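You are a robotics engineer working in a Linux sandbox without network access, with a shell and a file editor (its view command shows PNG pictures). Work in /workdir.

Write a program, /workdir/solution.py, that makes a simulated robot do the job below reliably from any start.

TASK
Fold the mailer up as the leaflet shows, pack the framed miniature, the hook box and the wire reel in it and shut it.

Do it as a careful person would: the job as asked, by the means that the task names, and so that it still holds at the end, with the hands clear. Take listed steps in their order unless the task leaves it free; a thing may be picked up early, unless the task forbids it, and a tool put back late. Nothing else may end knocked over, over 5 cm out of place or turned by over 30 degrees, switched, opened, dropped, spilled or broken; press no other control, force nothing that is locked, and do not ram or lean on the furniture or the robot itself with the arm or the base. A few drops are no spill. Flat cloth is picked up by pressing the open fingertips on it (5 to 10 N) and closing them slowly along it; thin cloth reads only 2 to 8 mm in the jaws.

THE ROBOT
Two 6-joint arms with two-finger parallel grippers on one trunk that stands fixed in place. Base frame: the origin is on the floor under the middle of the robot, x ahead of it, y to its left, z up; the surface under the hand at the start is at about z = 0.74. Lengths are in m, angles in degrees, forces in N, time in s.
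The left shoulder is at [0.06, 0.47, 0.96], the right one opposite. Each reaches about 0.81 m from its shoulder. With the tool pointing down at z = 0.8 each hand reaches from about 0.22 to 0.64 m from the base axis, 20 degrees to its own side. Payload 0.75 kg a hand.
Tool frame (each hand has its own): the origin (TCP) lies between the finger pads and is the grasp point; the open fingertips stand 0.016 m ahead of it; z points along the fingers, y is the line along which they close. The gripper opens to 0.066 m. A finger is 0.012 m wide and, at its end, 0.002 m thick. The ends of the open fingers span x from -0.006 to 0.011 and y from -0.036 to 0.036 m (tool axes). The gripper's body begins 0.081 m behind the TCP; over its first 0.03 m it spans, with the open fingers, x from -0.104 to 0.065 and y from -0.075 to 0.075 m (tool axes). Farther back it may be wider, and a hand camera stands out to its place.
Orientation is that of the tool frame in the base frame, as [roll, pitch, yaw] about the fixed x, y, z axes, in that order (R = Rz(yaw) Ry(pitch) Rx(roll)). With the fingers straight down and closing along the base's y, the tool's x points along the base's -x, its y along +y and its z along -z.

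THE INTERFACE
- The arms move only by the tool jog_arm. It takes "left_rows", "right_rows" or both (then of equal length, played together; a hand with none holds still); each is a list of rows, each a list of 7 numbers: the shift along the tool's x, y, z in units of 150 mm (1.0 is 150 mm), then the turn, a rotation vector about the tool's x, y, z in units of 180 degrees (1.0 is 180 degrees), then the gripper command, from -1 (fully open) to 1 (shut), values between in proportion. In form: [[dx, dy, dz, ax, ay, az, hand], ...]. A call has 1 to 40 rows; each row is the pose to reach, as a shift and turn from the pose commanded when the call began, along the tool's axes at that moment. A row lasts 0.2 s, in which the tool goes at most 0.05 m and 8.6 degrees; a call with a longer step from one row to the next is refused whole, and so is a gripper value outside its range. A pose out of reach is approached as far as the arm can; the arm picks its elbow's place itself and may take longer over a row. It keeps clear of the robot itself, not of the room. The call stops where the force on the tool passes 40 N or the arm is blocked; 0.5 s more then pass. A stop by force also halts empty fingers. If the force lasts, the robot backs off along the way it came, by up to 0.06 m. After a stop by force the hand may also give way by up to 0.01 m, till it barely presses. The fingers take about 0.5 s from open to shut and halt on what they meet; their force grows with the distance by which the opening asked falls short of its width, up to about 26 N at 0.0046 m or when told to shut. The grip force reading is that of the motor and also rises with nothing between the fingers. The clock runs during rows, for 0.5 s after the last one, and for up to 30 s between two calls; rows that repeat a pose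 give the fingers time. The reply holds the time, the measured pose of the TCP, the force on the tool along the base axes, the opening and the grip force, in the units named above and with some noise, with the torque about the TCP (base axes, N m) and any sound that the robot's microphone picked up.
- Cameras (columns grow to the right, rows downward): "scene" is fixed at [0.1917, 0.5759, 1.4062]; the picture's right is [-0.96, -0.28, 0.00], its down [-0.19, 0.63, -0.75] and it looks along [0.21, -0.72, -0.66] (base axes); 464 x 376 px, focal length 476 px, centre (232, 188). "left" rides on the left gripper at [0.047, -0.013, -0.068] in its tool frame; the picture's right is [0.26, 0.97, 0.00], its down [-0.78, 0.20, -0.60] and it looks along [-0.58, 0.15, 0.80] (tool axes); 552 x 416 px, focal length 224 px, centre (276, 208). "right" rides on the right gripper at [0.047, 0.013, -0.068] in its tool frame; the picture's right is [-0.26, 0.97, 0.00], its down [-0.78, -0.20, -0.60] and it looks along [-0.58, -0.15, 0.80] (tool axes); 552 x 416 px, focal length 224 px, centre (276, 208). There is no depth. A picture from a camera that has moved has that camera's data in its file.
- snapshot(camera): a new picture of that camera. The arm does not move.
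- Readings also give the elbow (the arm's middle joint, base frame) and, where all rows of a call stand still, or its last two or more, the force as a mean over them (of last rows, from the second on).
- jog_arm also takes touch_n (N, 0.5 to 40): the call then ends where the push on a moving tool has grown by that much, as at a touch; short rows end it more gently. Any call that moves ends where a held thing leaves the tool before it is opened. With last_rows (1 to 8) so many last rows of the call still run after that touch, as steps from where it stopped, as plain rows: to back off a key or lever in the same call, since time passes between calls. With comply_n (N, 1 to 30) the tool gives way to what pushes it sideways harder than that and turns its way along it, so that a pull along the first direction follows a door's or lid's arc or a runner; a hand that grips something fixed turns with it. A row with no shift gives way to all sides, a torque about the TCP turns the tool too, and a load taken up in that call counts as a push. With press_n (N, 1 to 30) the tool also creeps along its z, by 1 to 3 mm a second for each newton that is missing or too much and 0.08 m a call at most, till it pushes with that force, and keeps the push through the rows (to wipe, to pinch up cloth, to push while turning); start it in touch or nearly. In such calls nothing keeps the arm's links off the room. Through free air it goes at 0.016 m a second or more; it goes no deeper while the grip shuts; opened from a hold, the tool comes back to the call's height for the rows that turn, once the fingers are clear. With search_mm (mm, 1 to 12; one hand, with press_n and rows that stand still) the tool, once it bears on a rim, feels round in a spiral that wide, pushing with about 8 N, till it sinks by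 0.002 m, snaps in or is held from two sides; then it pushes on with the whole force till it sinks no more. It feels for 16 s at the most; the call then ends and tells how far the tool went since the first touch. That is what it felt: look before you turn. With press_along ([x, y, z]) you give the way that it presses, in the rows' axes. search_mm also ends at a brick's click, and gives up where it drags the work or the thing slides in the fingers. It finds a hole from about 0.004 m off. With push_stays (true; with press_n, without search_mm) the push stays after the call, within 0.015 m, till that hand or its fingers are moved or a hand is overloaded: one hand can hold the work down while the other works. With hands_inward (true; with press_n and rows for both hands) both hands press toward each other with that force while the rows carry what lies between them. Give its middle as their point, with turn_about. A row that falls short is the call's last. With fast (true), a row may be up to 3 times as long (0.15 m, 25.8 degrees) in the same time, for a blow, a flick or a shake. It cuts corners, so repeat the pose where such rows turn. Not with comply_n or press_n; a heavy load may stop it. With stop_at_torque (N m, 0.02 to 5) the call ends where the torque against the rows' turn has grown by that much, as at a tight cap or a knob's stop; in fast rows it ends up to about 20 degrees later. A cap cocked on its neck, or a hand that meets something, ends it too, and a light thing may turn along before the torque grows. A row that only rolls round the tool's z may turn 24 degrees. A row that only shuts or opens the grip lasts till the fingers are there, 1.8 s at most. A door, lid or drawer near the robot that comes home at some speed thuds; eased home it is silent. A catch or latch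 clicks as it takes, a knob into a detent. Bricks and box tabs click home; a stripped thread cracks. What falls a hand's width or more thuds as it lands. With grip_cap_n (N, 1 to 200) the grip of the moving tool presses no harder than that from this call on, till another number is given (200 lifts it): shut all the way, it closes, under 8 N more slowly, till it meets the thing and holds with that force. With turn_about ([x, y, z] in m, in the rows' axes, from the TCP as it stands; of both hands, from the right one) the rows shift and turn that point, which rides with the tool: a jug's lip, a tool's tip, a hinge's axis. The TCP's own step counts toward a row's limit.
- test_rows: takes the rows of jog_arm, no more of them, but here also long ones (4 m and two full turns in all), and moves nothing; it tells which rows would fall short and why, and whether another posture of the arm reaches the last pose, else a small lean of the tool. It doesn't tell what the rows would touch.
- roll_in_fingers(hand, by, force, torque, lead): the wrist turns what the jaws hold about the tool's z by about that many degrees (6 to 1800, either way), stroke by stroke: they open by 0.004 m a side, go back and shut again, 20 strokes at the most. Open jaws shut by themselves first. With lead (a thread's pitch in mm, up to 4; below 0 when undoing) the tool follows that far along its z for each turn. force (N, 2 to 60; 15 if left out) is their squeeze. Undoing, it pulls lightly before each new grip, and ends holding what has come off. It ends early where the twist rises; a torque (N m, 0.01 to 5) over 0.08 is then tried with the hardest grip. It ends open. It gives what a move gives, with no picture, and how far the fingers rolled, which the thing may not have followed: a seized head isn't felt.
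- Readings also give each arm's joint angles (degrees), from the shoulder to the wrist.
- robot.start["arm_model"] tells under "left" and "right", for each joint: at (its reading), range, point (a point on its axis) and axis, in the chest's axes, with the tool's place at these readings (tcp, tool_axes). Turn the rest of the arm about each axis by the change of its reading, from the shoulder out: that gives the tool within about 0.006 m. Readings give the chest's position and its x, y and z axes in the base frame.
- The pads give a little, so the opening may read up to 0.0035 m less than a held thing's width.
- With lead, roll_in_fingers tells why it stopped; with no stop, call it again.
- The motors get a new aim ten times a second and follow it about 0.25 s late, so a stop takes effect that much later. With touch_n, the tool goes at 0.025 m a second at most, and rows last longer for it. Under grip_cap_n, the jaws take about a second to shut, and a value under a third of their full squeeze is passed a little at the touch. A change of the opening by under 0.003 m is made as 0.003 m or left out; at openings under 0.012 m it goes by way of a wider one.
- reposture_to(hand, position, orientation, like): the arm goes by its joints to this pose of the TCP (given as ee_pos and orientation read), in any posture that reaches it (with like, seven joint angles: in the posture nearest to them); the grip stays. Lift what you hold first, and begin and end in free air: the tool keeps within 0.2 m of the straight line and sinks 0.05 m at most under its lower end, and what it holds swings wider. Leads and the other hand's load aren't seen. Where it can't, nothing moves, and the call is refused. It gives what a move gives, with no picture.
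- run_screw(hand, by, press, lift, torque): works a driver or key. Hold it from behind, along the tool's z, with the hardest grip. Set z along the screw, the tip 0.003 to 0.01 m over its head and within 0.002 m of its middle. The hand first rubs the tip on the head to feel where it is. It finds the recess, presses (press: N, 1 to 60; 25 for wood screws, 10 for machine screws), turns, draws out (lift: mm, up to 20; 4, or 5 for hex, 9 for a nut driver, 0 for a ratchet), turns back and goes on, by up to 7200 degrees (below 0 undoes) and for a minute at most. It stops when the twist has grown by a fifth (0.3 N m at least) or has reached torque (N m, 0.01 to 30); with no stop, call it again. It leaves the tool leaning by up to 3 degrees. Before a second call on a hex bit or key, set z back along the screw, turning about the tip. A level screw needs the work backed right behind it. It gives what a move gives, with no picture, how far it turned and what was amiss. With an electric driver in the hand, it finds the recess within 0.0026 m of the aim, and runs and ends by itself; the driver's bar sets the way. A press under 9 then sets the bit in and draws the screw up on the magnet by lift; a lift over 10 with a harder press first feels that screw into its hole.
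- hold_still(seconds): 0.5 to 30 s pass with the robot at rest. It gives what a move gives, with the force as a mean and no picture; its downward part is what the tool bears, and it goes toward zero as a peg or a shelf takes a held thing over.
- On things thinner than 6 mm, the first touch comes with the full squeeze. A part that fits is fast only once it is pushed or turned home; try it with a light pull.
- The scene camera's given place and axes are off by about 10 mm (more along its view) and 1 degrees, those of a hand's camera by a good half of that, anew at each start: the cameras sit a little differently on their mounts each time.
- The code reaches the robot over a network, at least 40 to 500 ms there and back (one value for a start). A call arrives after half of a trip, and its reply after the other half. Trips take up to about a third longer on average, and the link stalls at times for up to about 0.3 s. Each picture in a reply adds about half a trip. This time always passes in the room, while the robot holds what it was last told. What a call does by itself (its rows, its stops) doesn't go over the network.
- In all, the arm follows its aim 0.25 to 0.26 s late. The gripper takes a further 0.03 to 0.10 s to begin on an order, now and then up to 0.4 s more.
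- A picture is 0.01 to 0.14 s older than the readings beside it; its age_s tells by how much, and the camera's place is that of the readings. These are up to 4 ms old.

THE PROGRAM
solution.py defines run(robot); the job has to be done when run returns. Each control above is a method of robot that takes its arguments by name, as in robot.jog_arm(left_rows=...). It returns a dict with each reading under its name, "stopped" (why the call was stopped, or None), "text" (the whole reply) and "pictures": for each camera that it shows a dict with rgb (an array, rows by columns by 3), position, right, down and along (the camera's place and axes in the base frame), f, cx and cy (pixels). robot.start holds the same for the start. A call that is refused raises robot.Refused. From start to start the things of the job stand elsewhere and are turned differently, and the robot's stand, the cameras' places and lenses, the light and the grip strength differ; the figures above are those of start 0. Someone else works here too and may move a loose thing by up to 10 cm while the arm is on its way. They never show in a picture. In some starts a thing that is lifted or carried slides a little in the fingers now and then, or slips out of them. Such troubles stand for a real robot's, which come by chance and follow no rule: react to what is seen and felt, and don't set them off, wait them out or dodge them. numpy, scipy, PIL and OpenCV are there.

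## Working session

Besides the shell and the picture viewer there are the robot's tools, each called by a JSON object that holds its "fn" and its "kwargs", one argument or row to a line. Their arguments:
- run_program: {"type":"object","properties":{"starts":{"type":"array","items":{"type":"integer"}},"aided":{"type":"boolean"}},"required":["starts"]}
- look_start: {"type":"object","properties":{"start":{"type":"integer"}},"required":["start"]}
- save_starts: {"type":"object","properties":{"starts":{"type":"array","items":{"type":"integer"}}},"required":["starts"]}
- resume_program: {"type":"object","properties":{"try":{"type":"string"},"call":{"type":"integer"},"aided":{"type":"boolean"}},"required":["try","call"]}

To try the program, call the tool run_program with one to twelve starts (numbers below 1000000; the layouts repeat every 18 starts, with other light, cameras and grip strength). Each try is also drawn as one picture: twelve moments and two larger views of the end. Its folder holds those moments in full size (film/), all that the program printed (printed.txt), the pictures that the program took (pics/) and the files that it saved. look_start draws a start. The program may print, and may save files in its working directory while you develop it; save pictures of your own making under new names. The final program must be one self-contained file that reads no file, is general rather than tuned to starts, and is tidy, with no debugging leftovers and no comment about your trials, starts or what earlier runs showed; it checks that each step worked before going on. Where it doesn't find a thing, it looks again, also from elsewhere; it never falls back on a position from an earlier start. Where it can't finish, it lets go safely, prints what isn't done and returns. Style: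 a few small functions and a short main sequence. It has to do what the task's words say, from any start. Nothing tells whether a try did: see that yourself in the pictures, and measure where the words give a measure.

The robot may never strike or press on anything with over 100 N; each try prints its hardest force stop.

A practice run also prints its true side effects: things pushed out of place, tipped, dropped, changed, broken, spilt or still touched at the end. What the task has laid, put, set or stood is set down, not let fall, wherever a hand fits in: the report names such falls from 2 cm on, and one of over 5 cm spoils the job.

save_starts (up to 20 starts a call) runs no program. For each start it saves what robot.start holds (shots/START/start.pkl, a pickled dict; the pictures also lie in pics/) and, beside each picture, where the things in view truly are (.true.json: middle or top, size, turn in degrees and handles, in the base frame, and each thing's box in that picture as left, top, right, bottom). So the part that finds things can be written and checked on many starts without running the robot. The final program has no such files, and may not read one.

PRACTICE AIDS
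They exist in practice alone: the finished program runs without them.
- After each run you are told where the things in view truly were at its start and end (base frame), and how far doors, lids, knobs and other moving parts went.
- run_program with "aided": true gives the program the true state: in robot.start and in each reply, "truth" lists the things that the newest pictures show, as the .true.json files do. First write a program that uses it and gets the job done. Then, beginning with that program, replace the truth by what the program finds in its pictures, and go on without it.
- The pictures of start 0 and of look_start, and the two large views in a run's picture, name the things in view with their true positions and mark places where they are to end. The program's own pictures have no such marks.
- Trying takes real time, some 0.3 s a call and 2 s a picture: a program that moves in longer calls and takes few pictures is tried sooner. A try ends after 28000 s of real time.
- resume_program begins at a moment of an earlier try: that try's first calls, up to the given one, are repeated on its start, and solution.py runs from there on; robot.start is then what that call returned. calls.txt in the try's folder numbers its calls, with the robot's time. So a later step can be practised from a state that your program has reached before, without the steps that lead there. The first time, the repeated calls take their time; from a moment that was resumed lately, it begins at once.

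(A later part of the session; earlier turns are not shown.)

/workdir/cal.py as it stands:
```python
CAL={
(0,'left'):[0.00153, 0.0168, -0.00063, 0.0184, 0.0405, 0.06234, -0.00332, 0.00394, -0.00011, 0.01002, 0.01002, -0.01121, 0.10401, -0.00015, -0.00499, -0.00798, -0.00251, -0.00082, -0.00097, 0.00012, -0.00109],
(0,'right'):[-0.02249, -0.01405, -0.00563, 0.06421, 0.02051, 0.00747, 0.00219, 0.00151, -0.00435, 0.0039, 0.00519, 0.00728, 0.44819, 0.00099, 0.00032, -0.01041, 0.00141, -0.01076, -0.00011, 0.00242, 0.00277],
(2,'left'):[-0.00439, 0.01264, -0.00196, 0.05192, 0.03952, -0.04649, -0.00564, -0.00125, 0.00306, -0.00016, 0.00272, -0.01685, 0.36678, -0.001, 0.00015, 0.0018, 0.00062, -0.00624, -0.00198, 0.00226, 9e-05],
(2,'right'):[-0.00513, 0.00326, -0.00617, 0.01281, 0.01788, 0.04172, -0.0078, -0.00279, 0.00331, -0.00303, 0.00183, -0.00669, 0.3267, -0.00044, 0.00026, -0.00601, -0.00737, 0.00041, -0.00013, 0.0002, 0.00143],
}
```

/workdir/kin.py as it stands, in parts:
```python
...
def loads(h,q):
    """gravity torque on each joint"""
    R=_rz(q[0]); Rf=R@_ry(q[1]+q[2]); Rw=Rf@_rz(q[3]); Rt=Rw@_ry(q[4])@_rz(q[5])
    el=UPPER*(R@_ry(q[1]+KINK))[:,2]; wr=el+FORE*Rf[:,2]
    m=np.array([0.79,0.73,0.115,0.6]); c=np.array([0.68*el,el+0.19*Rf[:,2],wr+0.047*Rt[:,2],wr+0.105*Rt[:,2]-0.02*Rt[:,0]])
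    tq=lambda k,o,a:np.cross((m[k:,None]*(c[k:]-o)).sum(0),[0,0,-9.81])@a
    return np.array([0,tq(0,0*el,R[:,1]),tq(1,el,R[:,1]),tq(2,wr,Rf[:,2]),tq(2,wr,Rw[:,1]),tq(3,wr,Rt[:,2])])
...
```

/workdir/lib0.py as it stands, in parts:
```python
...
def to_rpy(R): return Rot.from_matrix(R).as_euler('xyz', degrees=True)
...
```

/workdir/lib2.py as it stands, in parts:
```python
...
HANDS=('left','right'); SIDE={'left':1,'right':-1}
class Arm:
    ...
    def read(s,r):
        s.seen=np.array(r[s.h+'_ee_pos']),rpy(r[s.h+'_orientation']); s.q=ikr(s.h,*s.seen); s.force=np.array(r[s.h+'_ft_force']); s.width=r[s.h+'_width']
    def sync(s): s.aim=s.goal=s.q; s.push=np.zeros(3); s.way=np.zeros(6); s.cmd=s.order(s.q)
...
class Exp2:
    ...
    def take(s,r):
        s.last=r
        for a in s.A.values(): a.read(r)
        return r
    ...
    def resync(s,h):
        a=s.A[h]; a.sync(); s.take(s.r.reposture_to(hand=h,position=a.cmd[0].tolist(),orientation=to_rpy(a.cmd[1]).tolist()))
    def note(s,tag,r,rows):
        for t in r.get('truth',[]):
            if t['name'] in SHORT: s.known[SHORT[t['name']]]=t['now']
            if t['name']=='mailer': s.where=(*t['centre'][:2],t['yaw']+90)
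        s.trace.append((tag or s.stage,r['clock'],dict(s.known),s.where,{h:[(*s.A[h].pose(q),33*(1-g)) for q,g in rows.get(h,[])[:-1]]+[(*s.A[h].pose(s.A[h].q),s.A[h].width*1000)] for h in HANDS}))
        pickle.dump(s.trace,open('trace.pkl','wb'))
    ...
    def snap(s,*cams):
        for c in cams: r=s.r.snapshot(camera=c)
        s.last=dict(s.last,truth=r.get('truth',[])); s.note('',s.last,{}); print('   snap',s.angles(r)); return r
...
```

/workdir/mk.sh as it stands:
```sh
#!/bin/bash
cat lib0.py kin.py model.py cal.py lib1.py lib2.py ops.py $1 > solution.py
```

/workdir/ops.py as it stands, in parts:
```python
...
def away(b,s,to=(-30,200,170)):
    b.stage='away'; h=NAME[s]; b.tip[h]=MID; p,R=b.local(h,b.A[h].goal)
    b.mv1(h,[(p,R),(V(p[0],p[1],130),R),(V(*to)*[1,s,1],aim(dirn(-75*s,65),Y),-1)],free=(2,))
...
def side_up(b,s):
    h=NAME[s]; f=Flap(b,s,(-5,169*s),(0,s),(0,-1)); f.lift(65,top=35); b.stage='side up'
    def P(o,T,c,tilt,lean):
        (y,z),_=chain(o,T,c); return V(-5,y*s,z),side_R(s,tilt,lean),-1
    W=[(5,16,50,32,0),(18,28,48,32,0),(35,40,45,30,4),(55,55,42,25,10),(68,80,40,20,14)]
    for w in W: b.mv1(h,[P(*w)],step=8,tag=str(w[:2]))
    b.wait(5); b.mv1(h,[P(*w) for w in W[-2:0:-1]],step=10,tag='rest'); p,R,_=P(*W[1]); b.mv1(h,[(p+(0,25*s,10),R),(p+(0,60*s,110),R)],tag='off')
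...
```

```bash
cd /workdir && cat lib2.py ops.py e15.py
```

```text
GIVE=np.radians([0.6,0.2,0.27,0.9,0.55,1.0])
HANDS=('left','right'); SIDE={'left':1,'right':-1}
class Arm:
    def __init__(s,h,reading,cal):
        s.h,s.cal,s.grip=h,np.array(cal),float(np.clip(1-2*reading[h+'_width']/0.066,-1,1))
        s.band=s.bias=np.zeros(6); s.read(reading); s.sync(); s.cmd=s.seen
    def read(s,r):
        s.seen=np.array(r[s.h+'_ee_pos']),rpy(r[s.h+'_orientation']); s.q=ikr(s.h,*s.seen); s.force=np.array(r[s.h+'_ft_force']); s.width=r[s.h+'_width']
    def sync(s): s.aim=s.goal=s.q; s.push=np.zeros(3); s.way=np.zeros(6); s.cmd=s.order(s.q)
    def order(s,q):
        t=loads(s.h,q)
        sag=np.array([0,.2,-.25,0,-.05,0])+t*[0,.129,.245,.7,.45,0]; band=np.array([.28,.11,.3,.15,.17,.27])+abs(t)*[0,.09,.065,0,0,0]
        return fk(s.h,q+np.radians(s.way*band-sag))
    def dq(s,q):
        d=s.cal[:6].copy(); d[1:]+=s.cal[13:18]*loads(s.h,q)[1:]; return d
    def pose(s,q):
        p,R=fk(s.h,q+s.dq(q)); return p-s.cal[18:21],R
    def joints(s,p,R):
        q=ikr(s.h,p+s.cal[18:21],R); return q-s.dq(q)
class Exp2:
    def __init__(s,robot,start,M):
        s.r=robot; s.last=robot.start; s.A={h:Arm(h,s.last,CAL[start,h]) for h in HANDS}
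        s.Rm,s.tm=rot(Z,M[2]),np.array([M[0],M[1],TABLE]); s.tip={h:np.array([0.003,0,0.016]) for h in HANDS}; s.log=[]; s.known={}; s.told={}; s.where=M; s.trace=[]; s.stage=''
        for h in HANDS:
            s.resync(h)
    def take(s,r):
        s.last=r
        for a in s.A.values(): a.read(r)
        return r
    def local(s,h,q):
        p,R=s.A[h].pose(q); return s.Rm.T@(p+R@s.tip[h]-s.tm)*1000,s.Rm.T@R
    def at(s,h): return s.local(h,s.A[h].q)[0]
    def joints(s,h,p,R,F=np.zeros(3)):
        R=s.Rm@R; p=s.Rm@np.array(p,float)/1000+s.tm; q=s.A[h].joints(p-R@s.tip[h],R)
        return q+GIVE*(jacobian(h,q,p)[:3].T@s.Rm@F)
    def mv(s,L=None,R=None,tag='',step=25,turn=6,learn=False,xtag='',free=False,**kw):
        W={h:w for h,w in zip(HANDS,(L,R)) if w}; n=max(map(len,W.values())); rows={h:[] for h in W}
        cur={h:(*s.local(h,s.A[h].goal),s.A[h].grip,s.A[h].push) for h in W}
        for k in range(n):
            seg={}
            for h in W:
                w=W[h][min(k,len(W[h])-1)]; p,Rr,g,F=cur[h]; p1=np.array(w[0],float); R1=Rr if len(w)<2 or w[1] is None else w[1]; g=w[2] if len(w)>2 and w[2] is not None else g; F1=np.array(w[3],float) if len(w)>3 else np.zeros(3)
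                seg[h]=(p,p1-p,Rr,Rot.from_matrix(Rr.T@R1).as_rotvec(),g,F,F1-F); cur[h]=(p1,R1,g,F1)
            m=max(1,*[int(np.ceil(max((np.linalg.norm(v[1])+np.linalg.norm(v[3])*40)/step,np.linalg.norm(v[6])/3,np.degrees(np.linalg.norm(v[3]))/turn)-1e-3)) for v in seg.values()])
            if k in (free if isinstance(free,tuple) else (0,) if free else ()):
                Q={h:(s.joints(h,p,Rr),s.joints(h,*cur[h][:2])) for h,(p,d,Rr,*_) in seg.items()}
                m=max(m,*[int(np.degrees(abs(b-a).sum())/7)+1 for a,b in Q.values()])
                for h,(a,b) in Q.items(): rows[h]+=[(a+(b-a)*i/m,seg[h][4]) for i in range(1,m+1)]
                continue
            for h,(p,d,Rr,rv,g,F,dF) in seg.items():
                rows[h]+=[(s.joints(h,p+d*i/m,Rr@Rot.from_rotvec(rv*i/m).as_matrix(),F+dF*i/m),g) for i in range(1,m+1)]
        for h in W:
            s.A[h].goal=s.joints(h,*cur[h][:2]); s.A[h].push=cur[h][3]
            Q=np.degrees([q for q,g in rows[h]]); bad=(Q[:,1]>69)|(Q[:,2]<13)|(Q[:,4]<8)|(Q[:,4]>124)|(abs(Q[:,5])>170)|(abs(Q[:,3])>170)
            if bad.any(): print('LIMIT',h,Q[bad][-1].round())
        for k in range(0,len(rows[h]),40):
            args={}
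            for h in W:
                a=s.A[h]; p0,R0=a.cmd; args[h+'_rows']=[]; q0=a.q
                for q,g in rows[h][k:k+40]:
                    a.way=np.clip(a.way+(q-a.aim)/np.radians(0.04),-1,1); a.aim,a.grip=q,g
                    a.cmd=p,Rr=a.order(q)
                    args[h+'_rows'].append([*map(float,R0.T@(p-p0)/0.15),*map(float,Rot.from_matrix(R0.T@Rr).as_rotvec()/np.pi),float(g)])
            r=s.take(s.r.jog_arm(**args,**kw))
            s.note(tag or xtag,r,{h:rows[h][k:k+40] for h in W})
            if 'reach' in r['text']: print([l for l in r['text'].split('\n') if 'reach' in l])
            if r['stopped']: print('STOP',r['stopped'])
            if r['stopped'] or 'reach' in r['text']:
                for h in W: s.resync(h)
                break
        for h in W: s.log.append((h,s.A[h].aim,s.A[h].way.copy(),s.A[h].q,s.A[h].band.copy(),s.A[h].bias.copy(),learn))
        if tag: s.say(tag,list(W))
        return r
    def resync(s,h):
        a=s.A[h]; a.sync(); s.take(s.r.reposture_to(hand=h,position=a.cmd[0].tolist(),orientation=to_rpy(a.cmd[1]).tolist()))
    def note(s,tag,r,rows):
        for t in r.get('truth',[]):
            if t['name'] in SHORT: s.known[SHORT[t['name']]]=t['now']
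            if t['name']=='mailer': s.where=(*t['centre'][:2],t['yaw']+90)
        s.trace.append((tag or s.stage,r['clock'],dict(s.known),s.where,{h:[(*s.A[h].pose(q),33*(1-g)) for q,g in rows.get(h,[])[:-1]]+[(*s.A[h].pose(s.A[h].q),s.A[h].width*1000)] for h in HANDS}))
        pickle.dump(s.trace,open('trace.pkl','wb'))
    def refit(s):
        s.note('',s.last,{}); s.Rm,s.tm=rot(Z,s.where[2]),np.array([*s.where[:2],TABLE])
    def mv1(s,h,way,**kw): return s.mv(**{h[0].upper():way},**kw)
    def say(s,tag,hands=HANDS):
        r=s.last
        print(tag,*[f"{h[0].upper()}{s.at(h).round(1).tolist()} e{(s.at(h)-s.local(h,s.A[h].goal)[0]).round().astype(int).tolist()} F{(s.Rm.T@s.A[h].force).round().astype(int).tolist()} w{s.A[h].width*1000:.0f}".replace(', ',',') for h in hands],s.angles(r),*[l for l in r['text'].split('\n') if 'sound' in l or 'hear' in l or 'click' in l])
    def angles(s,r):
        T={t['name']:t for t in r.get('truth',[])}; o=' '.join(f"{SHORT[n]}={T[n]['now']:.0f}" for n in SHORT if n in T and abs(T[n]['now']-s.told.get(n,0))>0.9); s.told.update({n:T[n]['now'] for n in SHORT if n in T and abs(T[n]['now']-s.told.get(n,0))>0.9})
        if 'mailer' in T:
            m=T['mailer']; d=(s.Rm.T@(m['centre']-s.tm)*1000).round().astype(int); y=round(m['yaw']+90-to_rpy(s.Rm)[2])
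            if abs(d).max()>1 or y or m['tilt']: o+=f" M{d.tolist()} {y} t{m['tilt']}".replace(', ',',')
        return o
    def snap(s,*cams):
        for c in cams: r=s.r.snapshot(camera=c)
        s.last=dict(s.last,truth=r.get('truth',[])); s.note('',s.last,{}); print('   snap',s.angles(r)); return r
    def wait(s,t): return s.take(s.r.hold_still(seconds=t))
    def M(s):
        m=[t for t in s.last['truth'] if t['name']=='mailer']
        return (s.Rm.T@(m[0]['centre']-s.tm)*1000)*[1,1,0] if m else np.zeros(3)
def pol(r,a): return r*np.cos(np.radians(a)),r*np.sin(np.radians(a))
def V(*a): return np.array(a,float)
def gripcmd(w): return float(np.clip(1-2*w/66,-1,1))
NAME={1:'left',-1:'right'}; LR={1:'L',-1:'R'}
MID=np.array([0.003,0,0.016])
def ang(b,n): return b.known.get(n,np.nan)
def hold(b,s,p=(-2,10),az=75,el=65,F=17,up=120,y=Y):
    b.stage='hold'; b.refit(); h=NAME[s]; b.tip[h]=MID; R=aim(dirn(-az*s,el),y); p=V(p[0],p[1]*s,3)
    b.mv1(h,[(p+Z*up,R,1),(p+Z*12,R)],free=True); b.mv1(h,[(p,R),(p,R,1,(0,0,-F))],step=5)
def away(b,s,to=(-30,200,170)):
    b.stage='away'; h=NAME[s]; b.tip[h]=MID; p,R=b.local(h,b.A[h].goal)
    b.mv1(h,[(p,R),(V(p[0],p[1],130),R),(V(*to)*[1,s,1],aim(dirn(-75*s,65),Y),-1)],free=(2,))
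class Flap:
    """a flap lying flat: hinge point H, outward direction u; the hand closes along c (= +-u)"""
    def __init__(s,b,side,H,u,c):
        b.refit(); s.b,s.h,s.H,s.u,s.c=b,NAME[side],V(*H,0),V(*u,0),V(*c,0); b.tip[s.h]=MID+[0,0.033*(s.u@s.c),0]
    def at(s,r,z): return s.H+s.u*r+Z*z
    def R(s,el): return aim(-s.u*np.cos(np.radians(el))-Z*np.sin(np.radians(el)),s.c)
    def lift(s,r,F=7,top=40,dwell=3):
        b,h,P,R=s.b,s.h,s.at,s.R(75); b.stage='lift'
        b.mv1(h,[(P(r+6,100),R,-1),(P(r+6,8),R)],free=True)
        b.mv1(h,[(P(r+6,0),R),(P(r+5,0),R,-1,(0,0,-4)),(P(r,0),R,-1,-s.u*F-4*Z)],step=3)
        b.mv1(h,[(P(*pol(r,a)),R,-1,s.H-P(*pol(F,a))) for a in (top/4,top*5/8,top)],step=4); b.wait(dwell); b.say('lifted',[h])
        R2=s.R(58); y,z=pol(r,top)
        b.mv1(h,[(P(y+6,z),R),(P(r+10,15),R2),(P(r+8,1),R2)],step=6,tag='rest')
        b.mv1(h,[(P(r-8,1),R2)],step=4)
    def arc(s,r,a):
        y,z=pol(r,a); n=pol(1.5,a-90); w=np.interp(a,[70,110],[66,30]); R=s.R(np.interp(a,[45,100],[58,90]))
        return s.at(y+n[0],1.5+z+n[1])+R[:,1]*(s.u@s.c)*(33-w/2),R,gripcmd(w)
    def fold(s,r,top,dwell=6):
        b,h=s.b,s.h; b.stage='fold'
        b.mv1(h,[s.arc(r,a) for a in np.linspace(15,top,10)],step=8); b.wait(dwell); b.say('folded',[h])
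        b.mv1(h,[s.arc(r,a) for a in np.linspace(top,top*0.5,6)[1:]]+[(s.arc(r,top*0.5)[0]+Z*40,None)],step=10,tag='rest')
def fold_ear(b,s,x,top=158):
    f=Flap(b,s,(x,100*s),(0,s),(0,1)); f.lift(48); f.fold(36,top)
def ear_pose(s,e,a,t,up=0):
    R=rot(Y,t)@DOWN; u,z=pol(45,a+38); return V(e*(54+u),100*s,1.5+z)-R[:,2]*up,R
def raise_wall(b,s,e,a0,a1,t0,dwell=5,keep=False):
    h=NAME[s]; b.tip[h]=np.array([0.003,0,0.008]); b.refit(); b.stage='wall'
    P=lambda a,up=0:ear_pose(s,e,a,t0-e*(a-a0),up)
    b.mv1(h,[(*P(a0,60),gripcmd(36)),P(a0)],step=12); b.mv1(h,[(*P(a0),gripcmd(10))]); b.mv1(h,[(*P(a0),1)])
    b.mv1(h,[P(a) for a in np.linspace(a0,a1,8)[1:]],step=6); b.wait(dwell); b.say('wall',[h])
    if keep: return
    b.mv1(h,[P(a) for a in np.linspace(a1,a1*.6,4)[1:]],step=6)
    b.mv1(h,[(*P(a1*.6),gripcmd(30))]); b.mv1(h,[P(a1*.6,60)],tag='wall rest')
def shift(b,s,d,F=6):
    h=NAME[s]; b.stage='shift'; p,R=b.local(h,b.A[h].goal)
    b.mv1(h,[(p,R,1,(0,0,-F)),(p+V(*d,0),R,1,V(*unit(d)*F*0.5,-F)),(p+V(*d,0),R,1,(0,0,-F))],step=6,tag='shift'); b.refit()

def pinch(b,s,a,t):
    h=NAME[s]; b.tip[h]=np.array([0.003,0,0.008]); b.refit(); b.stage='pinch'; P=lambda up=0:ear_pose(s,1,a,t,up)
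    b.mv1(h,[(*P(60),gripcmd(36)),P()],step=12); b.mv1(h,[(*P(),gripcmd(10))]); b.mv1(h,[(*P(),1)])
def up(b,s,z=130):
    h=NAME[s]; p,R=b.local(h,b.A[h].goal); b.mv1(h,[(p,R),(V(p[0],p[1],z),R)])
def reverse_fold(b,top=62):
    pinch(b,-1,0,15); up(b,1)
    hold(b,1,(-95,45),az=90,el=75,y=-Y); b.stage='swing'
    p0,R0=ear_pose(-1,1,0,15); c=V(-54,0,1.5); P=lambda t:(c+rot(Y,-t)@(p0-c),rot(Y,-t)@R0)
    b.mv(R=[P(t) for t in np.linspace(0,top,9)[1:]],step=8); b.wait(5); b.say('swung')
    b.mv(R=[P(t) for t in np.linspace(top,top*.5,5)[1:]],step=8,tag='half')
    p,R=b.local('left',b.A['left'].goal); b.mv(L=[(p,R),(p+(-20,40,110),R)])
    b.mv(R=[P(t) for t in np.linspace(top*.5,0,5)[1:]],step=8,tag='flat')
    b.mv(R=[(p0,R0,gripcmd(30))]); b.mv(R=[ear_pose(-1,1,0,15,60)])
def front_wall(b,top=157):
    f=Flap(b,-1,(-54,-50),(-1,0),(-1,0)); b.stage='front'; a0=ang(b,'front')
    def arc(a):
        y,z=pol(50,a); n=pol(1.5,a-90); w=np.interp(a,[60,100],[66,30]); R=rot(X,np.interp(a,[60,120],[0,20]))@f.R(np.interp(a,[60,110],[76,90]))
        return f.at(y+n[0],1.5+z+n[1])+R[:,1]*(33-w/2),R,gripcmd(w)
    p,R,_=arc(a0-14)
    b.mv(R=[(p+(-10,0,90),R,-1),(p+(-10,0,3),R)]); b.mv(R=[arc(a) for a in np.linspace(a0-14,top,12)],step=8); b.wait(6); b.say('over')
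    b.mv(R=[arc(a) for a in np.linspace(top,75,6)[1:]]+[(arc(75)[0]+Z*40,None)],step=10,tag='rest')

def front_ear(b,s,top=158):
    h=NAME[s]; b.tip[h]=MID; b.refit(); b.stage='front ear'; R=aim(dirn(-75*s,82),Y)
    def P(a,z=36):
        u,v=V(*pol(34,a))+pol(12,a-90); return V(-62+v,s*(100+u),z),R,1
    b.mv1(h,[P(-15,120),P(-15)],free=True); b.mv1(h,[P(a) for a in np.linspace(0,top,12)],step=8); b.wait(6); b.say('ear',[h])
    b.mv1(h,[P(a) for a in np.linspace(top,75,6)[1:]]+[P(75,120)],step=10,tag='rest')
def chain(o,T,c,co=45):
    """contact points (outward, up) on the inner wall, c from its hinge, and on the outer wall"""
    e=lambda r,a:V(*pol(r,a)); H=V(103.2,1.5)
    return H+e(63.1,o)+e(6.9,o+T*.52)+e(c,o+T)+e(1.5,o+T-90),H+e(co,o)+e(1.5,o-90)
def side_R(s,tilt,lean=0): return rot(Y,-lean)@aim(dirn(-90*s,90-tilt),-Y)
def side_up(b,s):
    h=NAME[s]; f=Flap(b,s,(-5,169*s),(0,s),(0,-1)); f.lift(65,top=35); b.stage='side up'
    def P(o,T,c,tilt,lean):
        (y,z),_=chain(o,T,c); return V(-5,y*s,z),side_R(s,tilt,lean),-1
    W=[(5,16,50,32,0),(18,28,48,32,0),(35,40,45,30,4),(55,55,42,25,10),(68,80,40,20,14)]
    for w in W: b.mv1(h,[P(*w)],step=8,tag=str(w[:2]))
    b.wait(5); b.mv1(h,[P(*w) for w in W[-2:0:-1]],step=10,tag='rest'); p,R,_=P(*W[1]); b.mv1(h,[(p+(0,25*s,10),R),(p+(0,60*s,110),R)],tag='off')
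def side_roll(b,s,n=99):
    h=NAME[s]; b.tip[h]=MID; b.refit(); b.stage='roll'
    def P(o,T,c,tilt,w,off):
        (y,z),_=chain(o,T,c); R=side_R(s,tilt,14); return V(-5,(y+off)*s,z)+rot(Y,-14)@V(0,*pol(w/2,-tilt))*[1,s,1],R,gripcmd(w)
    W=[(25,30,35,28,45,8),(45,48,32,28,45,2),(70,60,28,30,42,2),(80,80,28,32,40,1),(86,110,35,18,42,0),(88,130,38,10,37,0),(89,150,40,4,29,0),(90,168,40,0,18,0),(90,180,40,0,10,0)]
    p,R,g=P(*W[0]); b.mv1(h,[(p+(0,10*s,60),R,g),(p,R,g)])
    for w in W[1:n]: b.mv1(h,[P(*w)],step=6,tag=str(w[:2]))

def grip_front(b,s,a=80,y=55,F=10):
    h=NAME[s]; b.tip[h]=np.array([0.003,0,0.008]); b.refit(); b.stage='grip front'
    R=rot(Y,a-90)@aim(dirn(-90*s,72),X*s); x,z=pol(48,a); p=V(-54-x,y*s,z+1.5)
    b.mv1(h,[(p-R[:,2]*80,R,gripcmd(40)),(p,R)],free=True,step=15); b.mv1(h,[(p,R,gripcmd(10))]); b.mv1(h,[(p,R,1)]); b.mv1(h,[(p,R,1,(0,0,-F))],tag='gripped')
def ungrip(b,s,d=80):
    h=NAME[s]; p,R=b.local(h,b.A[h].goal); b.mv1(h,[(p,R)]); b.mv1(h,[(p,R,gripcmd(36))]); b.mv1(h,[(p-R[:,2]*d,R)],step=15)
def run(robot):
    b=Exp2(robot,2,(0.348,-0.009,4.0))
    b.snap('scene','left','right')
    away(b,1); grip_front(b,1)
    front_ear(b,-1); away(b,-1); ungrip(b,1); away(b,1)
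    grip_front(b,-1); b.snap('scene','left','right')
    front_ear(b,1); away(b,1); ungrip(b,-1); away(b,-1)
    hold(b,1,(0,45),az=38,el=73,y=-Y); b.snap('scene','left','right')
    raise_wall(b,-1,1,0,62,14); raise_wall(b,-1,1,ang(b,'back'),87,18,keep=True)
    b.snap('scene','left','right')
```

```bash
cd /workdir && ls runs/032_start2 runs/032_start2/film runs/032_start2/pics v | head -120; cat clr.py chk.py
```

```text
runs/032_start2:
calls.txt
film
film.png
pics
printed.txt
solution.py
trace.pkl

runs/032_start2/film:
00_189s.png
01_192s.png
02_221s.png
03_237s.png
04_253s.png
05_258s.png
06_291s.png
07_307s.png
08_310s.png
09_331s.png
10_354s.png
11_356s.png

runs/032_start2/pics:
095_right.json
095_right.png
098_scene.json
098_scene.png
099_left.json
099_left.png
100_right.json
100_right.png
123_scene.json
123_scene.png
124_left.json
124_left.png
125_right.json
125_right.png
141_scene.json
141_scene.png
142_left.json
142_left.png
143_right.json
143_right.png
159_scene.json
159_scene.png
160_left.json
160_left.png
161_right.json
161_right.png

v:
a.png
b.png
h.png
l.png
s0.png
scenes0.png
scenes1.png
"""offline clearance checks; mailer frame, mm"""
import numpy as np, cv2
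for f in ('lib0.py','kin.py','model.py'): exec(open(f).read())
exec(open('lib1.py').read().split('class Exp')[0])
from scipy.spatial import cKDTree
from functools import lru_cache
LAY=[(.347,-.091,-1),(.355,-.106,-20),(.348,-.009,4),(.351,-.139,3),(.361,-.108,20),(.289,-.073,11),(.343,-.057,-28),(.305,-.096,19),(.345,-.097,18),(.323,-.084,3),(.311,-.074,-22),(.376,.04,-10),(.364,.034,-5),(.373,-.07,-22),(.412,-.097,-39),(.335,-.147,3),(.339,-.097,10),(.344,-.122,1)]
def V(*a): return np.array(a,float)
def pol(r,a): return r*np.cos(np.radians(a)),r*np.sin(np.radians(a))
def loft(secs,st=4.):
    P=[]
    for (d0,*a),(d1,*b) in zip(secs,secs[1:]):
        for t in np.linspace(0,1,int(np.ceil((d1-d0)/st))+1):
            x0,x1,y0,y1=np.array(a)*(1-t)+np.array(b)*t; d=d0+(d1-d0)*t
            xs=np.linspace(x0,x1,int(abs(x1-x0)/st)+2); ys=np.linspace(y0,y1,int(abs(y1-y0)/st)+2)
            for i,x in enumerate(xs):
                for j,y in enumerate(ys):
                    if t in (0,1) or i in (0,len(xs)-1) or j in (0,len(ys)-1): P.append((x,y,16-d))
    return np.array(P)
@lru_cache(None)
def hand(h,w):
    H={}; w=w/2
    for n,s in (('f+',1),('f-',-1)):
        P=loft([(0,-2,8,w,w+2),(30,-15,19,w+1,w+19),(58,-28,29,w+4,w+29),(65,-23,23,w+4,w+29),(85,-23,23,w+6,w+30)],3.)*[1,s,1]
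        H['tip'+n[1]]=P[P[:,2]>6]; H[n]=P[P[:,2]<=6]
    c=-13 if h=='left' else 13
    H['rail']=loft([(85,-25,25,-76,76),(109,-25,25,-76,76)]); H['cam']=loft([(82,40,68,c-11,c+11),(105,25,68,c-11,c+11)])
    H['motor']=loft([(109,-43,20,-22,22),(150,-43,20,-24,24),(235,-40,35,-38,38)],6.); H['brk']=loft([(112,-104,-43,-22,22),(152,-104,-43,-22,22)],5.)
    return H
def pts(h,p,R,w,tip=(3,0,16),lay=None):
    o=np.array(p,float)-R@np.array(tip,float); H={n:P@R.T+o for n,P in hand(h,round(w)).items()}
    if lay is not None:
        Rm,tm=rot(Z,lay[2]),V(lay[0],lay[1],TABLE); q=ikr(h,Rm@o/1000+tm,Rm@R)
        el=Rm.T@(SHOULDER[h]+UPPER*(_rz(q[0])@_ry(q[1]+KINK))[:,2]-tm)*1000; wr=o-R[:,2]*199.7
        a=unit(el-wr); u=unit(np.cross(a,Z+.01)); v=np.cross(a,u)
        H['fore']=np.array([wr+(el-wr)*t+33*(np.cos(f)*u+np.sin(f)*v) for t in np.linspace(0,1,30) for f in np.linspace(0,6.28,16)])
    return H
def joints(h,p,R,lay,tip=(3,0,16)):
    Rm,tm=rot(Z,lay[2]),V(lay[0],lay[1],TABLE); o=np.array(p,float)-R@np.array(tip,float)
    q=np.degrees(ikr(h,Rm@o/1000+tm,Rm@R)); q[1]+=max(0,np.linalg.norm(Rm@o/1000+tm-HAND*(Rm@R)[:,2]-SHOULDER[h])-0.6059)*1000
    return q
def jmargin(q): return min(70-q[1],(q[2]-2)/2 if q[1]<70 else 99,126-q[4],q[4]-5,175-abs(q[5]),175-abs(q[3]))
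def pdist(P,name,F):
    R,t=F[name]; L=(P-[0,0,1.5]-t*1000)@R; Q=PANELS[name][3][:,:2]*1000; E=np.roll(Q,-1,0)-Q
    D=L[:,None,:2]-Q; s=np.clip((D*E).sum(2)/(E*E).sum(1),0,1); de=np.linalg.norm(D-s[...,None]*E,axis=2).min(1)
    ins=((E[:,0]*D[...,1]-E[:,1]*D[...,0])>=-8*np.linalg.norm(E,axis=1)*(name[:4]=='wing')*0).all(1)
    return np.hypot(np.where(ins,0,de),np.maximum(abs(L[:,2])-1.5,0))
def clear(H,ang,skip=(),other=None,notip=False):
    F=frames(ang); out=[]
    for n,P in H.items():
        if notip and n[:3]=='tip': continue
        if n[:3]!='tip': out.append((P[:,2].min(),n,'table'))
        for m in PANELS:
            if m in skip or (n[:3],m) in skip: continue
            out.append((pdist(P,m,F).min(),n,m))
        if other is not None:
            for k,Q in other.items(): out.append((cKDTree(Q).query(P[::2],distance_upper_bound=80)[0].min(),n,'other '+k))
    return sorted(out)
def show(o,k=3): return '; '.join(f'{a}-{b} {d:.0f}' for d,a,b in o[:k])
def draw(Hs,ang,fn='v/a.png',sc=1.1,views=((0,1),(1,2),(0,2))):
    F=frames(ang); T=[]
    for a,b in views:
        im=np.full((480,420,3),255,'u1'); f=lambda P:np.int32(np.c_[210+P[:,a]*sc*(-1 if a==1 else 1),(240 if b==1 else 440)-P[:,b]*sc])
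        for H,c in zip(Hs,((200,120,0),(0,0,220),(0,150,0),(150,0,150))):
            for P in H.values(): cv2.polylines(im,[cv2.convexHull(f(P))],True,c,1,cv2.LINE_AA)
        for n,(R,t) in F.items(): cv2.polylines(im,[f((PANELS[n][3]@R.T+t)*1000+[0,0,1.5])],True,(0,0,0),1,cv2.LINE_AA)
        T.append(im)
    cv2.imwrite(fn,np.hstack(T))
def shifted(l,x=0.36):
    d=max(0,x-l[0])/np.cos(np.radians(l[2])); return (l[0]+d*np.cos(np.radians(l[2])),l[1]+d*np.sin(np.radians(l[2])),l[2])
LAY2=[shifted(l) for l in LAY]
def orient(az,el,spin):
    R=aim(dirn(az,el),Y); return R@rot(Z,spin)
def thin(H,k=4): return {n:P[::k] for n,P in H.items()}
def best(h,f,x0,lo,hi,angs,w=0,other=None,lays=None,skip=('base',),n=400,seed=0,tip=(3,0,16)):
    """f(x)->(p,R); maximises the least of clearance and joint margin"""
    rs=np.random.RandomState(seed); lo,hi=V(*lo),V(*hi); lays=lays or LAY2
    def score(x):
        p,R=f(x); H=thin(pts(h,p,R,w,tip)); o=sorted(sum([[c for c in clear(H,a,skip=skip,notip=True,other=other) if not(c[1][0]=='f' and c[2]=='table')] for a in angs],[]))
        jm=[jmargin(joints(h,p,R,l,tip)) for l in lays]; return min(o[0][0],min(jm)*3+6),o,jm
    x=V(*x0); s=score(x)
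    for i in range(n):
        y=np.clip(x+rs.randn(len(x))*(hi-lo)*0.2*(1-i/n)**1.5*(rs.rand(len(x))<.6),lo,hi); t=score(y)
        if t[0]>s[0]: x,s=y,t
    print(x.round().astype(int),round(s[0],1),show(s[1]),'| joints',np.round(s[2]).astype(int).tolist()); return x
from clr import *
import sys,pickle,glob
run=sorted(glob.glob('runs/'+sys.argv[1]+'*'))[-1]; lim=float(sys.argv[2]) if len(sys.argv)>2 else 6
T=pickle.load(open(run+'/trace.pkl','rb')); prev=T[0]; seen={}
for e in T:
    tag,t,ang,w,P=e; Rm,tm=rot(Z,w[2]),V(w[0],w[1],TABLE); n=max(map(len,P.values())); best={}
    for i in sorted({*range(n-1,-1,-max(1,n//3))}):
        f=(i+1)/n; a={k:ang[k]*f+prev[2].get(k,ang[k])*(1-f) for k in ang}; H={}
        for h in P:
            p,R,wd=P[h][min(i,len(P[h])-1)]; H[h]=pts(h,Rm.T@(p-tm)*1000,Rm.T@R,max(wd,0),tip=(0,0,0),lay=w)
        for h in P:
            o=clear(H[h],a,notip=True,other=H['right'] if h=='left' else None)
            for k,Q in H[h].items():
                B=Q@Rm.T+tm*1000; o.append((np.hypot(np.maximum(B[:,0]-160,0),np.maximum(B[:,2]-833,0)).min()-10,k,'platform'))
            for d,k,m in o:
                if d<lim and not (k[0]=='f' and k!='fore' and m in('table','base')) and d<best.get((h,k,m),(99,))[0]: best[h,k,m]=(d,f)
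    new=[f'{h[0].upper()}:{k}-{m} {d:.0f}'+('' if f==1 else '~') for (h,k,m),(d,f) in best.items() if abs(seen.get((h,k,m),99)-d)>2]
    seen={k:v[0] for k,v in best.items()}
    if new: print(f'{t:.0f}',tag,'; '.join(new))
    prev=e
```

View /workdir/start0/pics/000_scene.png

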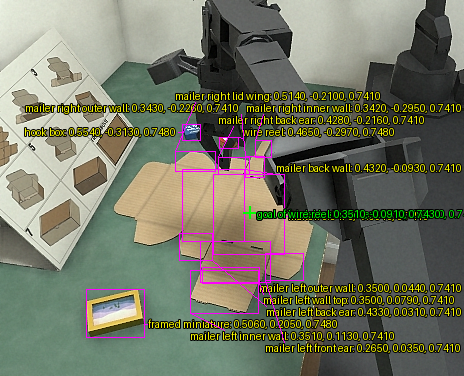

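```bash
cd /workdir && cat > e16.py <<'EOF'
def run(robot):
    b=Exp2(robot,2,(0.348,-0.011,3.0))
    b.snap('scene','left','right')
    away(b,1); b.snap('left')
    side_up(b,1); b.snap('scene','left')
EOF
./mk.sh e16.py; python3 mont.py v/a.png 3 1 0 runs/032_start2/pics/159_scene.png runs/032_start2/pics/160_left.png runs/032_start2/pics/161_right.png; cat mont.py
```

```text
import sys
from PIL import Image, ImageDraw
def mont(files,out,cols=3,scale=1.0,rot=0):
    ims=[Image.open(f).convert('RGB') for f in files]
    if rot: ims=[i.rotate(rot) for i in ims]
    ims=[i.resize((int(i.width*scale),int(i.height*scale)),Image.LANCZOS) for i in ims]
    w=max(i.width for i in ims);h=max(i.height for i in ims)
    cols=min(cols,len(ims))
    W=Image.new('RGB',(w*cols,h*((len(ims)+cols-1)//cols)))
    d=ImageDraw.Draw(W)
    for k,i in enumerate(ims):
        W.paste(i,((k%cols)*w,(k//cols)*h)); d.text(((k%cols)*w+3,(k//cols)*h+3),files[k].split('/')[-1],fill=(255,0,255))
    W.save(out)
if __name__=='__main__':
    mont(sys.argv[5:],sys.argv[1],int(sys.argv[2]),float(sys.argv[3]),int(sys.argv[4]))
```

{"fn": "resume_program", "kwargs": {
  "try": "runs/032_start2",
  "call": 125,
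  "aided": true
}}

```text
start 2: the program crashed; ended at 357 s after 2 calls; force stops 0; side effects: mailer is still touched; mailer right back ear is still touched; picture: runs/033_start2/film.png
truly, at the start (base frame, m): mailer middle [0.348, -0.009, 0.741], turned -86.0 degrees; framed miniature middle [0.528, 0.241, 0.748], turned 60.0 degrees; mailer inside top [0.352, -0.008, 0.743], turned -86.0 degrees; hook box middle [0.414, -0.351, 0.748], turned -44.0 degrees; wire reel middle [0.52, -0.318, 0.748], turned -110.0 degrees; mailer right inner wall middle [0.363, -0.212, 0.741], turned to 0.0 degrees (shut 90.0, open 0.0); mailer right wall top middle [0.36, -0.178, 0.741], turned to 0.0 degrees (shut 90.0, open 0.0); mailer right outer wall middle [0.358, -0.143, 0.741], turned to -0.0 degrees (shut 90.0, open 0.0); mailer right back ear middle [0.441, -0.126, 0.741], turned to 0.0 degrees (shut 90.0, open 0.0); mailer right front ear middle [0.273, -0.138, 0.741], turned to -0.0 degrees (shut 90.0, open 0.0); mailer left outer wall middle [0.339, 0.126, 0.741], turned to -0.0 degrees (shut 90.0, open 0.0); mailer left back ear middle [0.423, 0.121, 0.741], turned to 0.0 degrees (shut 90.0, open 0.0); mailer right lid wing middle [0.525, -0.112, 0.741], turned to 0.0 degrees (shut 90.0, open 0.0); mailer left wall top middle [0.336, 0.161, 0.741], turned to 0.0 degrees (shut 90.0, open 0.0); mailer back wall middle [0.434, -0.003, 0.741], turned to -0.0 degrees (shut 90.0, open 0.0); mailer left front ear middle [0.255, 0.109, 0.741], turned to -0.0 degrees (shut 90.0, open 0.0)
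truly, at the end (base frame, m): mailer middle [0.348, -0.011, 0.741], turned -88.0 degrees; framed miniature middle [0.528, 0.241, 0.748], turned 60.0 degrees; mailer inside top [0.352, -0.011, 0.743], turned -88.0 degrees; hook box middle [0.414, -0.351, 0.748], turned -44.0 degrees; wire reel middle [0.52, -0.318, 0.748], turned -110.0 degrees; mailer right back ear middle [0.385, -0.11, 0.773], turned to 89.0 degrees (shut 90.0, open 0.0); mailer left front ear middle [0.308, 0.088, 0.775], turned to 89.5 degrees (shut 90.0, open 0.0); mailer right outer wall middle [0.354, -0.146, 0.742], turned to 0.0 degrees (shut 90.0, open 0.0); mailer right front ear middle [0.317, -0.112, 0.775], turned to 91.0 degrees (shut 90.0, open 0.0); mailer left back ear middle [0.376, 0.089, 0.773], turned to 92.6 degrees (shut 90.0, open 0.0); mailer front wall middle [0.289, -0.013, 0.772], turned to 79.8 degrees (shut 90.0, open 0.0); mailer right lid wing middle [0.415, -0.123, 0.857], turned to 0.1 degrees (shut 90.0, open 0.0); mailer back wall middle [0.404, -0.008, 0.773], turned to 86.5 degrees (shut 90.0, open 0.0); mailer right wall top middle [0.356, -0.181, 0.742], turned to -0.0 degrees (shut 90.0, open 0.0); mailer left outer wall middle [0.343, 0.124, 0.742], turned to 0.0 degrees (shut 90.0, open 0.0); mailer right inner wall middle [0.357, -0.215, 0.742], turned to -0.0 degrees (shut 90.0, open 0.0)
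truly, parts that move: mailer right inner wall turns from 90 (shut) to 0 (open) degrees: 0 at the start, 0 to 0 on the way, -0 at the end; mailer right wall top turns from 90 (shut) to 0 (open) degrees: 0 at the start, 0 to 0 on the way, -0 at the end; mailer right outer wall turns from 90 (shut) to 0 (open) degrees: -0 at the start, -0 to 0.1 on the way, 0 at the end; mailer right back ear turns from 90 (shut) to 0 (open) degrees: 0 at the start, 0 to 89.7 on the way, 89 at the end; mailer right front ear turns from 90 (shut) to 0 (open) degrees: -0 at the start, -0.9 to 154.4 on the way, 91 at the end; mailer left outer wall turns from 90 (shut) to 0 (open) degrees: -0 at the start, -0 to 0.1 on the way, 0 at the end; mailer left back ear turns from 90 (shut) to 0 (open) degrees: 0 at the start, 0 to 92.7 on the way, 92.6 at the end; mailer right lid wing turns from 90 (shut) to 0 (open) degrees: 0 at the start, 0 to 0.1 on the way, 0.1 at the end
Traceback (most recent call last):
  File "solution.py", line 371, in run
    b=Exp2(robot,2,(0.348,-0.011,3.0))
  File "solution.py", line 190, in __init__
    s.resync(h)
    ~~~~~~~~^^^
  File "solution.py", line 240, in resync
    a=s.A[h]; a.sync(); s.take(s.r.reposture_to(hand=h,position=a.cmd[0].tolist(),orientation=to_rpy(a.cmd[1]).tolist()))
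                               ~~~~~~~~~~~~~~~~^^^^^^^^^^^^^^^^^^^^^^^^^^^^^^^^^^^^^^^^^^^^^^^^^^^^^^^^^^^^^^^^^^^^^^^^^
Refused: it found no way there; nothing moved
```

```bash
cd /workdir && python3 - <<'EOF'
s=open('lib2.py').read()
s=s.replace("""        for h in HANDS:
            s.resync(h)
""","""        s.states=[]; old=[x for x in STATES if x[0]<=s.last['clock']+0.05]
        if old:
            _,A,s.Rm,s.tm,s.tip,s.known,s.where=old[-1]; s.told=dict(s.known)
            for h in HANDS: s.A[h].__dict__.update(A[h]); s.A[h].read(s.last)
        else:
            for h in HANDS: s.resync(h)
""")
s=s.replace("""        a=s.A[h]; a.sync(); s.take(s.r.reposture_to(hand=h,position=a.cmd[0].tolist(),orientation=to_rpy(a.cmd[1]).tolist()))
""","""        a=s.A[h]; a.sync()
        try: s.take(s.r.reposture_to(hand=h,position=a.cmd[0].tolist(),orientation=to_rpy(a.cmd[1]).tolist()))
        except s.r.Refused: print('no resync',h)
""")
s=s.replace("""        pickle.dump(s.trace,open('trace.pkl','wb'))
""","""        pickle.dump(s.trace,open('trace.pkl','wb'))
        s.states.append(pickle.loads(pickle.dumps((r['clock'],{h:s.A[h].__dict__ for h in HANDS},s.Rm,s.tm,s.tip,s.known,s.where)))); pickle.dump(s.states,open('states.pkl','wb'))
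""")
s=s.replace("""            s.note(tag or xtag,r,{h:rows[h][k:k+40] for h in W})
""","""            s.note(tag or xtag,r,{h:rows[h][k:k+40] for h in W})
""")
open('lib2.py','w').write(s)
EOF
cat > mk.sh <<'EOF'
#!/bin/bash
# mk.sh experiment.py [run-prefix call]
python3 - "$2" "$3" > st.py <<'PY'
import sys,glob,pickle,base64
if not sys.argv[1]: print('STATES=[]')
else:
    run=sorted(glob.glob('runs/'+sys.argv[1]+'*'))[-1]; C=[l.split() for l in open(run+'/calls.txt') if l[:1].isdigit()]
    n=int(sys.argv[2]) if sys.argv[2] else int(C[-1][0]); nxt=[float(c[1]) for c in C if int(c[0])==n][0]
    S=[x for x in pickle.load(open(run+'/states.pkl','rb')) if x[0]<=nxt+0.3][-3:]
    print('import base64\nSTATES=pickle.loads(base64.b64decode(%r))'%base64.b64encode(pickle.dumps(S)))
    print(run,n,nxt,[x[0] for x in S],file=sys.stderr)
PY
cat lib0.py kin.py model.py cal.py st.py lib1.py lib2.py ops.py $1 > solution.py
EOF
cat > e16.py <<'EOF'
def run(robot):
    b=Exp2(robot,2,(0.348,-0.011,3.0))
    b.snap('scene','left','right')
    away(b,1); b.resync('left'); b.snap('left')
    side_up(b,1); b.snap('scene','left')
EOF
./mk.sh e16.py; head -5 runs/032_start2/calls.txt
```

```text
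1 0.9 s reposture_to
2 2.1 s reposture_to
3 3.2 s reposture_to
4 4.3 s reposture_to
5 8.4 s jog_arm
```

{"fn": "resume_program", "kwargs": {
  "try": "runs/032_start2",
  "call": 125,
  "aided": true
}}

```text
start 2: the program ran to its end; ended at 422 s after 26 calls; force stops 0; side effects: mailer right back ear is still touched; picture: runs/034_start2/film.png
truly, at the start (base frame, m): mailer middle [0.348, -0.009, 0.741], turned -86.0 degrees; framed miniature middle [0.528, 0.241, 0.748], turned 60.0 degrees; mailer inside top [0.352, -0.008, 0.743], turned -86.0 degrees; hook box middle [0.414, -0.351, 0.748], turned -44.0 degrees; wire reel middle [0.52, -0.318, 0.748], turned -110.0 degrees; mailer right inner wall middle [0.363, -0.212, 0.741], turned to 0.0 degrees (shut 90.0, open 0.0); mailer right wall top middle [0.36, -0.178, 0.741], turned to 0.0 degrees (shut 90.0, open 0.0); mailer right outer wall middle [0.358, -0.143, 0.741], turned to -0.0 degrees (shut 90.0, open 0.0); mailer right back ear middle [0.441, -0.126, 0.741], turned to 0.0 degrees (shut 90.0, open 0.0); mailer right front ear middle [0.273, -0.138, 0.741], turned to -0.0 degrees (shut 90.0, open 0.0); mailer left outer wall middle [0.339, 0.126, 0.741], turned to -0.0 degrees (shut 90.0, open 0.0); mailer left back ear middle [0.423, 0.121, 0.741], turned to 0.0 degrees (shut 90.0, open 0.0); mailer right lid wing middle [0.525, -0.112, 0.741], turned to 0.0 degrees (shut 90.0, open 0.0); mailer left wall top middle [0.336, 0.161, 0.741], turned to 0.0 degrees (shut 90.0, open 0.0); mailer back wall middle [0.434, -0.003, 0.741], turned to -0.0 degrees (shut 90.0, open 0.0); mailer left front ear middle [0.255, 0.109, 0.741], turned to -0.0 degrees (shut 90.0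, open 0.0)
truly, at the end (base frame, m): mailer middle [0.349, -0.015, 0.741], turned -87.0 degrees; framed miniature middle [0.528, 0.241, 0.748], turned 60.0 degrees; mailer inside top [0.353, -0.015, 0.743], turned -87.0 degrees; hook box middle [0.414, -0.351, 0.748], turned -44.0 degrees; wire reel middle [0.52, -0.318, 0.748], turned -110.0 degrees; mailer right back ear middle [0.386, -0.113, 0.773], turned to 90.4 degrees (shut 90.0, open 0.0); mailer right outer wall middle [0.356, -0.15, 0.742], turned to 0.0 degrees (shut 90.0, open 0.0); mailer right front ear middle [0.318, -0.116, 0.775], turned to 90.9 degrees (shut 90.0, open 0.0); mailer right lid wing middle [0.417, -0.127, 0.857], turned to 0.1 degrees (shut 90.0, open 0.0); mailer right wall top middle [0.358, -0.185, 0.742], turned to -0.0 degrees (shut 90.0, open 0.0); mailer back wall middle [0.405, -0.012, 0.773], turned to 86.2 degrees (shut 90.0, open 0.0); mailer right inner wall middle [0.36, -0.219, 0.742], turned to -0.0 degrees (shut 90.0, open 0.0); mailer lid middle [0.411, -0.012, 0.857], turned to -0.0 degrees (shut 90.0, open 0.0); mailer front wall middle [0.289, -0.018, 0.772], turned to 79.7 degrees (shut 90.0, open 0.0); mailer left lid wing middle [0.405, 0.103, 0.857], turned to 0.1 degrees (shut 90.0, open 0.0); mailer tuck flap middle [0.416, -0.012, 0.937], turned to -0.0 degrees (shut 90.0, open 0.0)
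truly, parts that move: mailer right inner wall turns from 90 (shut) to 0 (open) degrees: 0 at the start, 0 to 0 on the way, -0 at the end; mailer right wall top turns from 90 (shut) to 0 (open) degrees: 0 at the start, 0 to 0 on the way, -0 at the end; mailer right outer wall turns from 90 (shut) to 0 (open) degrees: -0 at the start, -0 to -0 on the way, 0 at the end; mailer right back ear turns from 90 (shut) to 0 (open) degrees: 0 at the start, 0 to 90.6 on the way, 90.4 at the end; mailer right front ear turns from 90 (shut) to 0 (open) degrees: -0 at the start, -0 to 91 on the way, 90.9 at the end; mailer left outer wall turns from 90 (shut) to 0 (open) degrees: -0 at the start, -0 to 4.9 on the way, 0.3 at the end; mailer left back ear turns from 90 (shut) to 0 (open) degrees: 0 at the start, 0 to 92.6 on the way, 92.5 at the end; mailer right lid wing turns from 90 (shut) to 0 (open) degrees: 0 at the start, 0 to 0.1 on the way, 0.1 at the end
no resync right
   snap front=80 back=86 fearL=90 bearL=93 fearR=91 bearR=89 M[0,0,1] -1 t0
   snap  M[0,0,1] -1 t0
lifted L[-6.8,222.9,36.1] e[-2,1,-1] F[-2,5,-2] w66 outerL=5 topL=12 innerL=12 bearR=91 M[1,-4,1] 1 t0
LIMIT left [ -34.   19.  127.  -51.   25. -171.]
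['left hand out of reach, approached as far as the arm can: row 6 (row 6: joint 6 at its end (1 is at the shoulder); short by 0.003 m and 1.0 degrees)']
rest L[-8.2,234.3,29.0] e[-3,0,0] F[-1,1,0] w66 outerL=0 topL=-0 innerL=-0 M[1,-4,1] 1 t0
LIMIT left [ -35.   20.  126.  -50.   24. -173.]
(5, 16) L[-6.0,219.9,25.7] e[-1,0,1] F[0,0,-4] w66  M[1,-4,1] 1 t0
(18, 28) L[-5.9,203.9,58.0] e[-1,0,0] F[0,1,-3] w66  M[1,-4,1] 1 t0
LIMIT left [-42.  13. 121. -45.  26. 175.]
(35, 40) L[-4.2,171.0,86.9] e[1,-1,0] F[0,0,-3] w66  M[1,-4,1] 1 t0
LIMIT left [-43.  13. 120. -42.  25. 171.]
(55, 55) L[-5.4,126.4,99.8] e[0,-1,0] F[-1,2,0] w66  M[1,-4,1] 1 t0
(68, 80) L[-5.2,92.3,87.5] e[0,1,-1] F[-2,5,1] w66  M[1,-4,1] 1 t0
LIMIT left [ -36.   15.  125.  -57.   28. -170.]
rest L[-6.2,204.6,57.7] e[-1,1,0] F[1,0,2] w66  M[1,-4,1] 1 t0
LIMIT left [-26.  -5. 125. -41.  47. 178.]
off L[-5.2,264.2,168.9] e[0,1,1] F[0,-1,-3] w66  M[1,-4,1] 1 t0
   snap  M[1,-4,1] 1 t0
```

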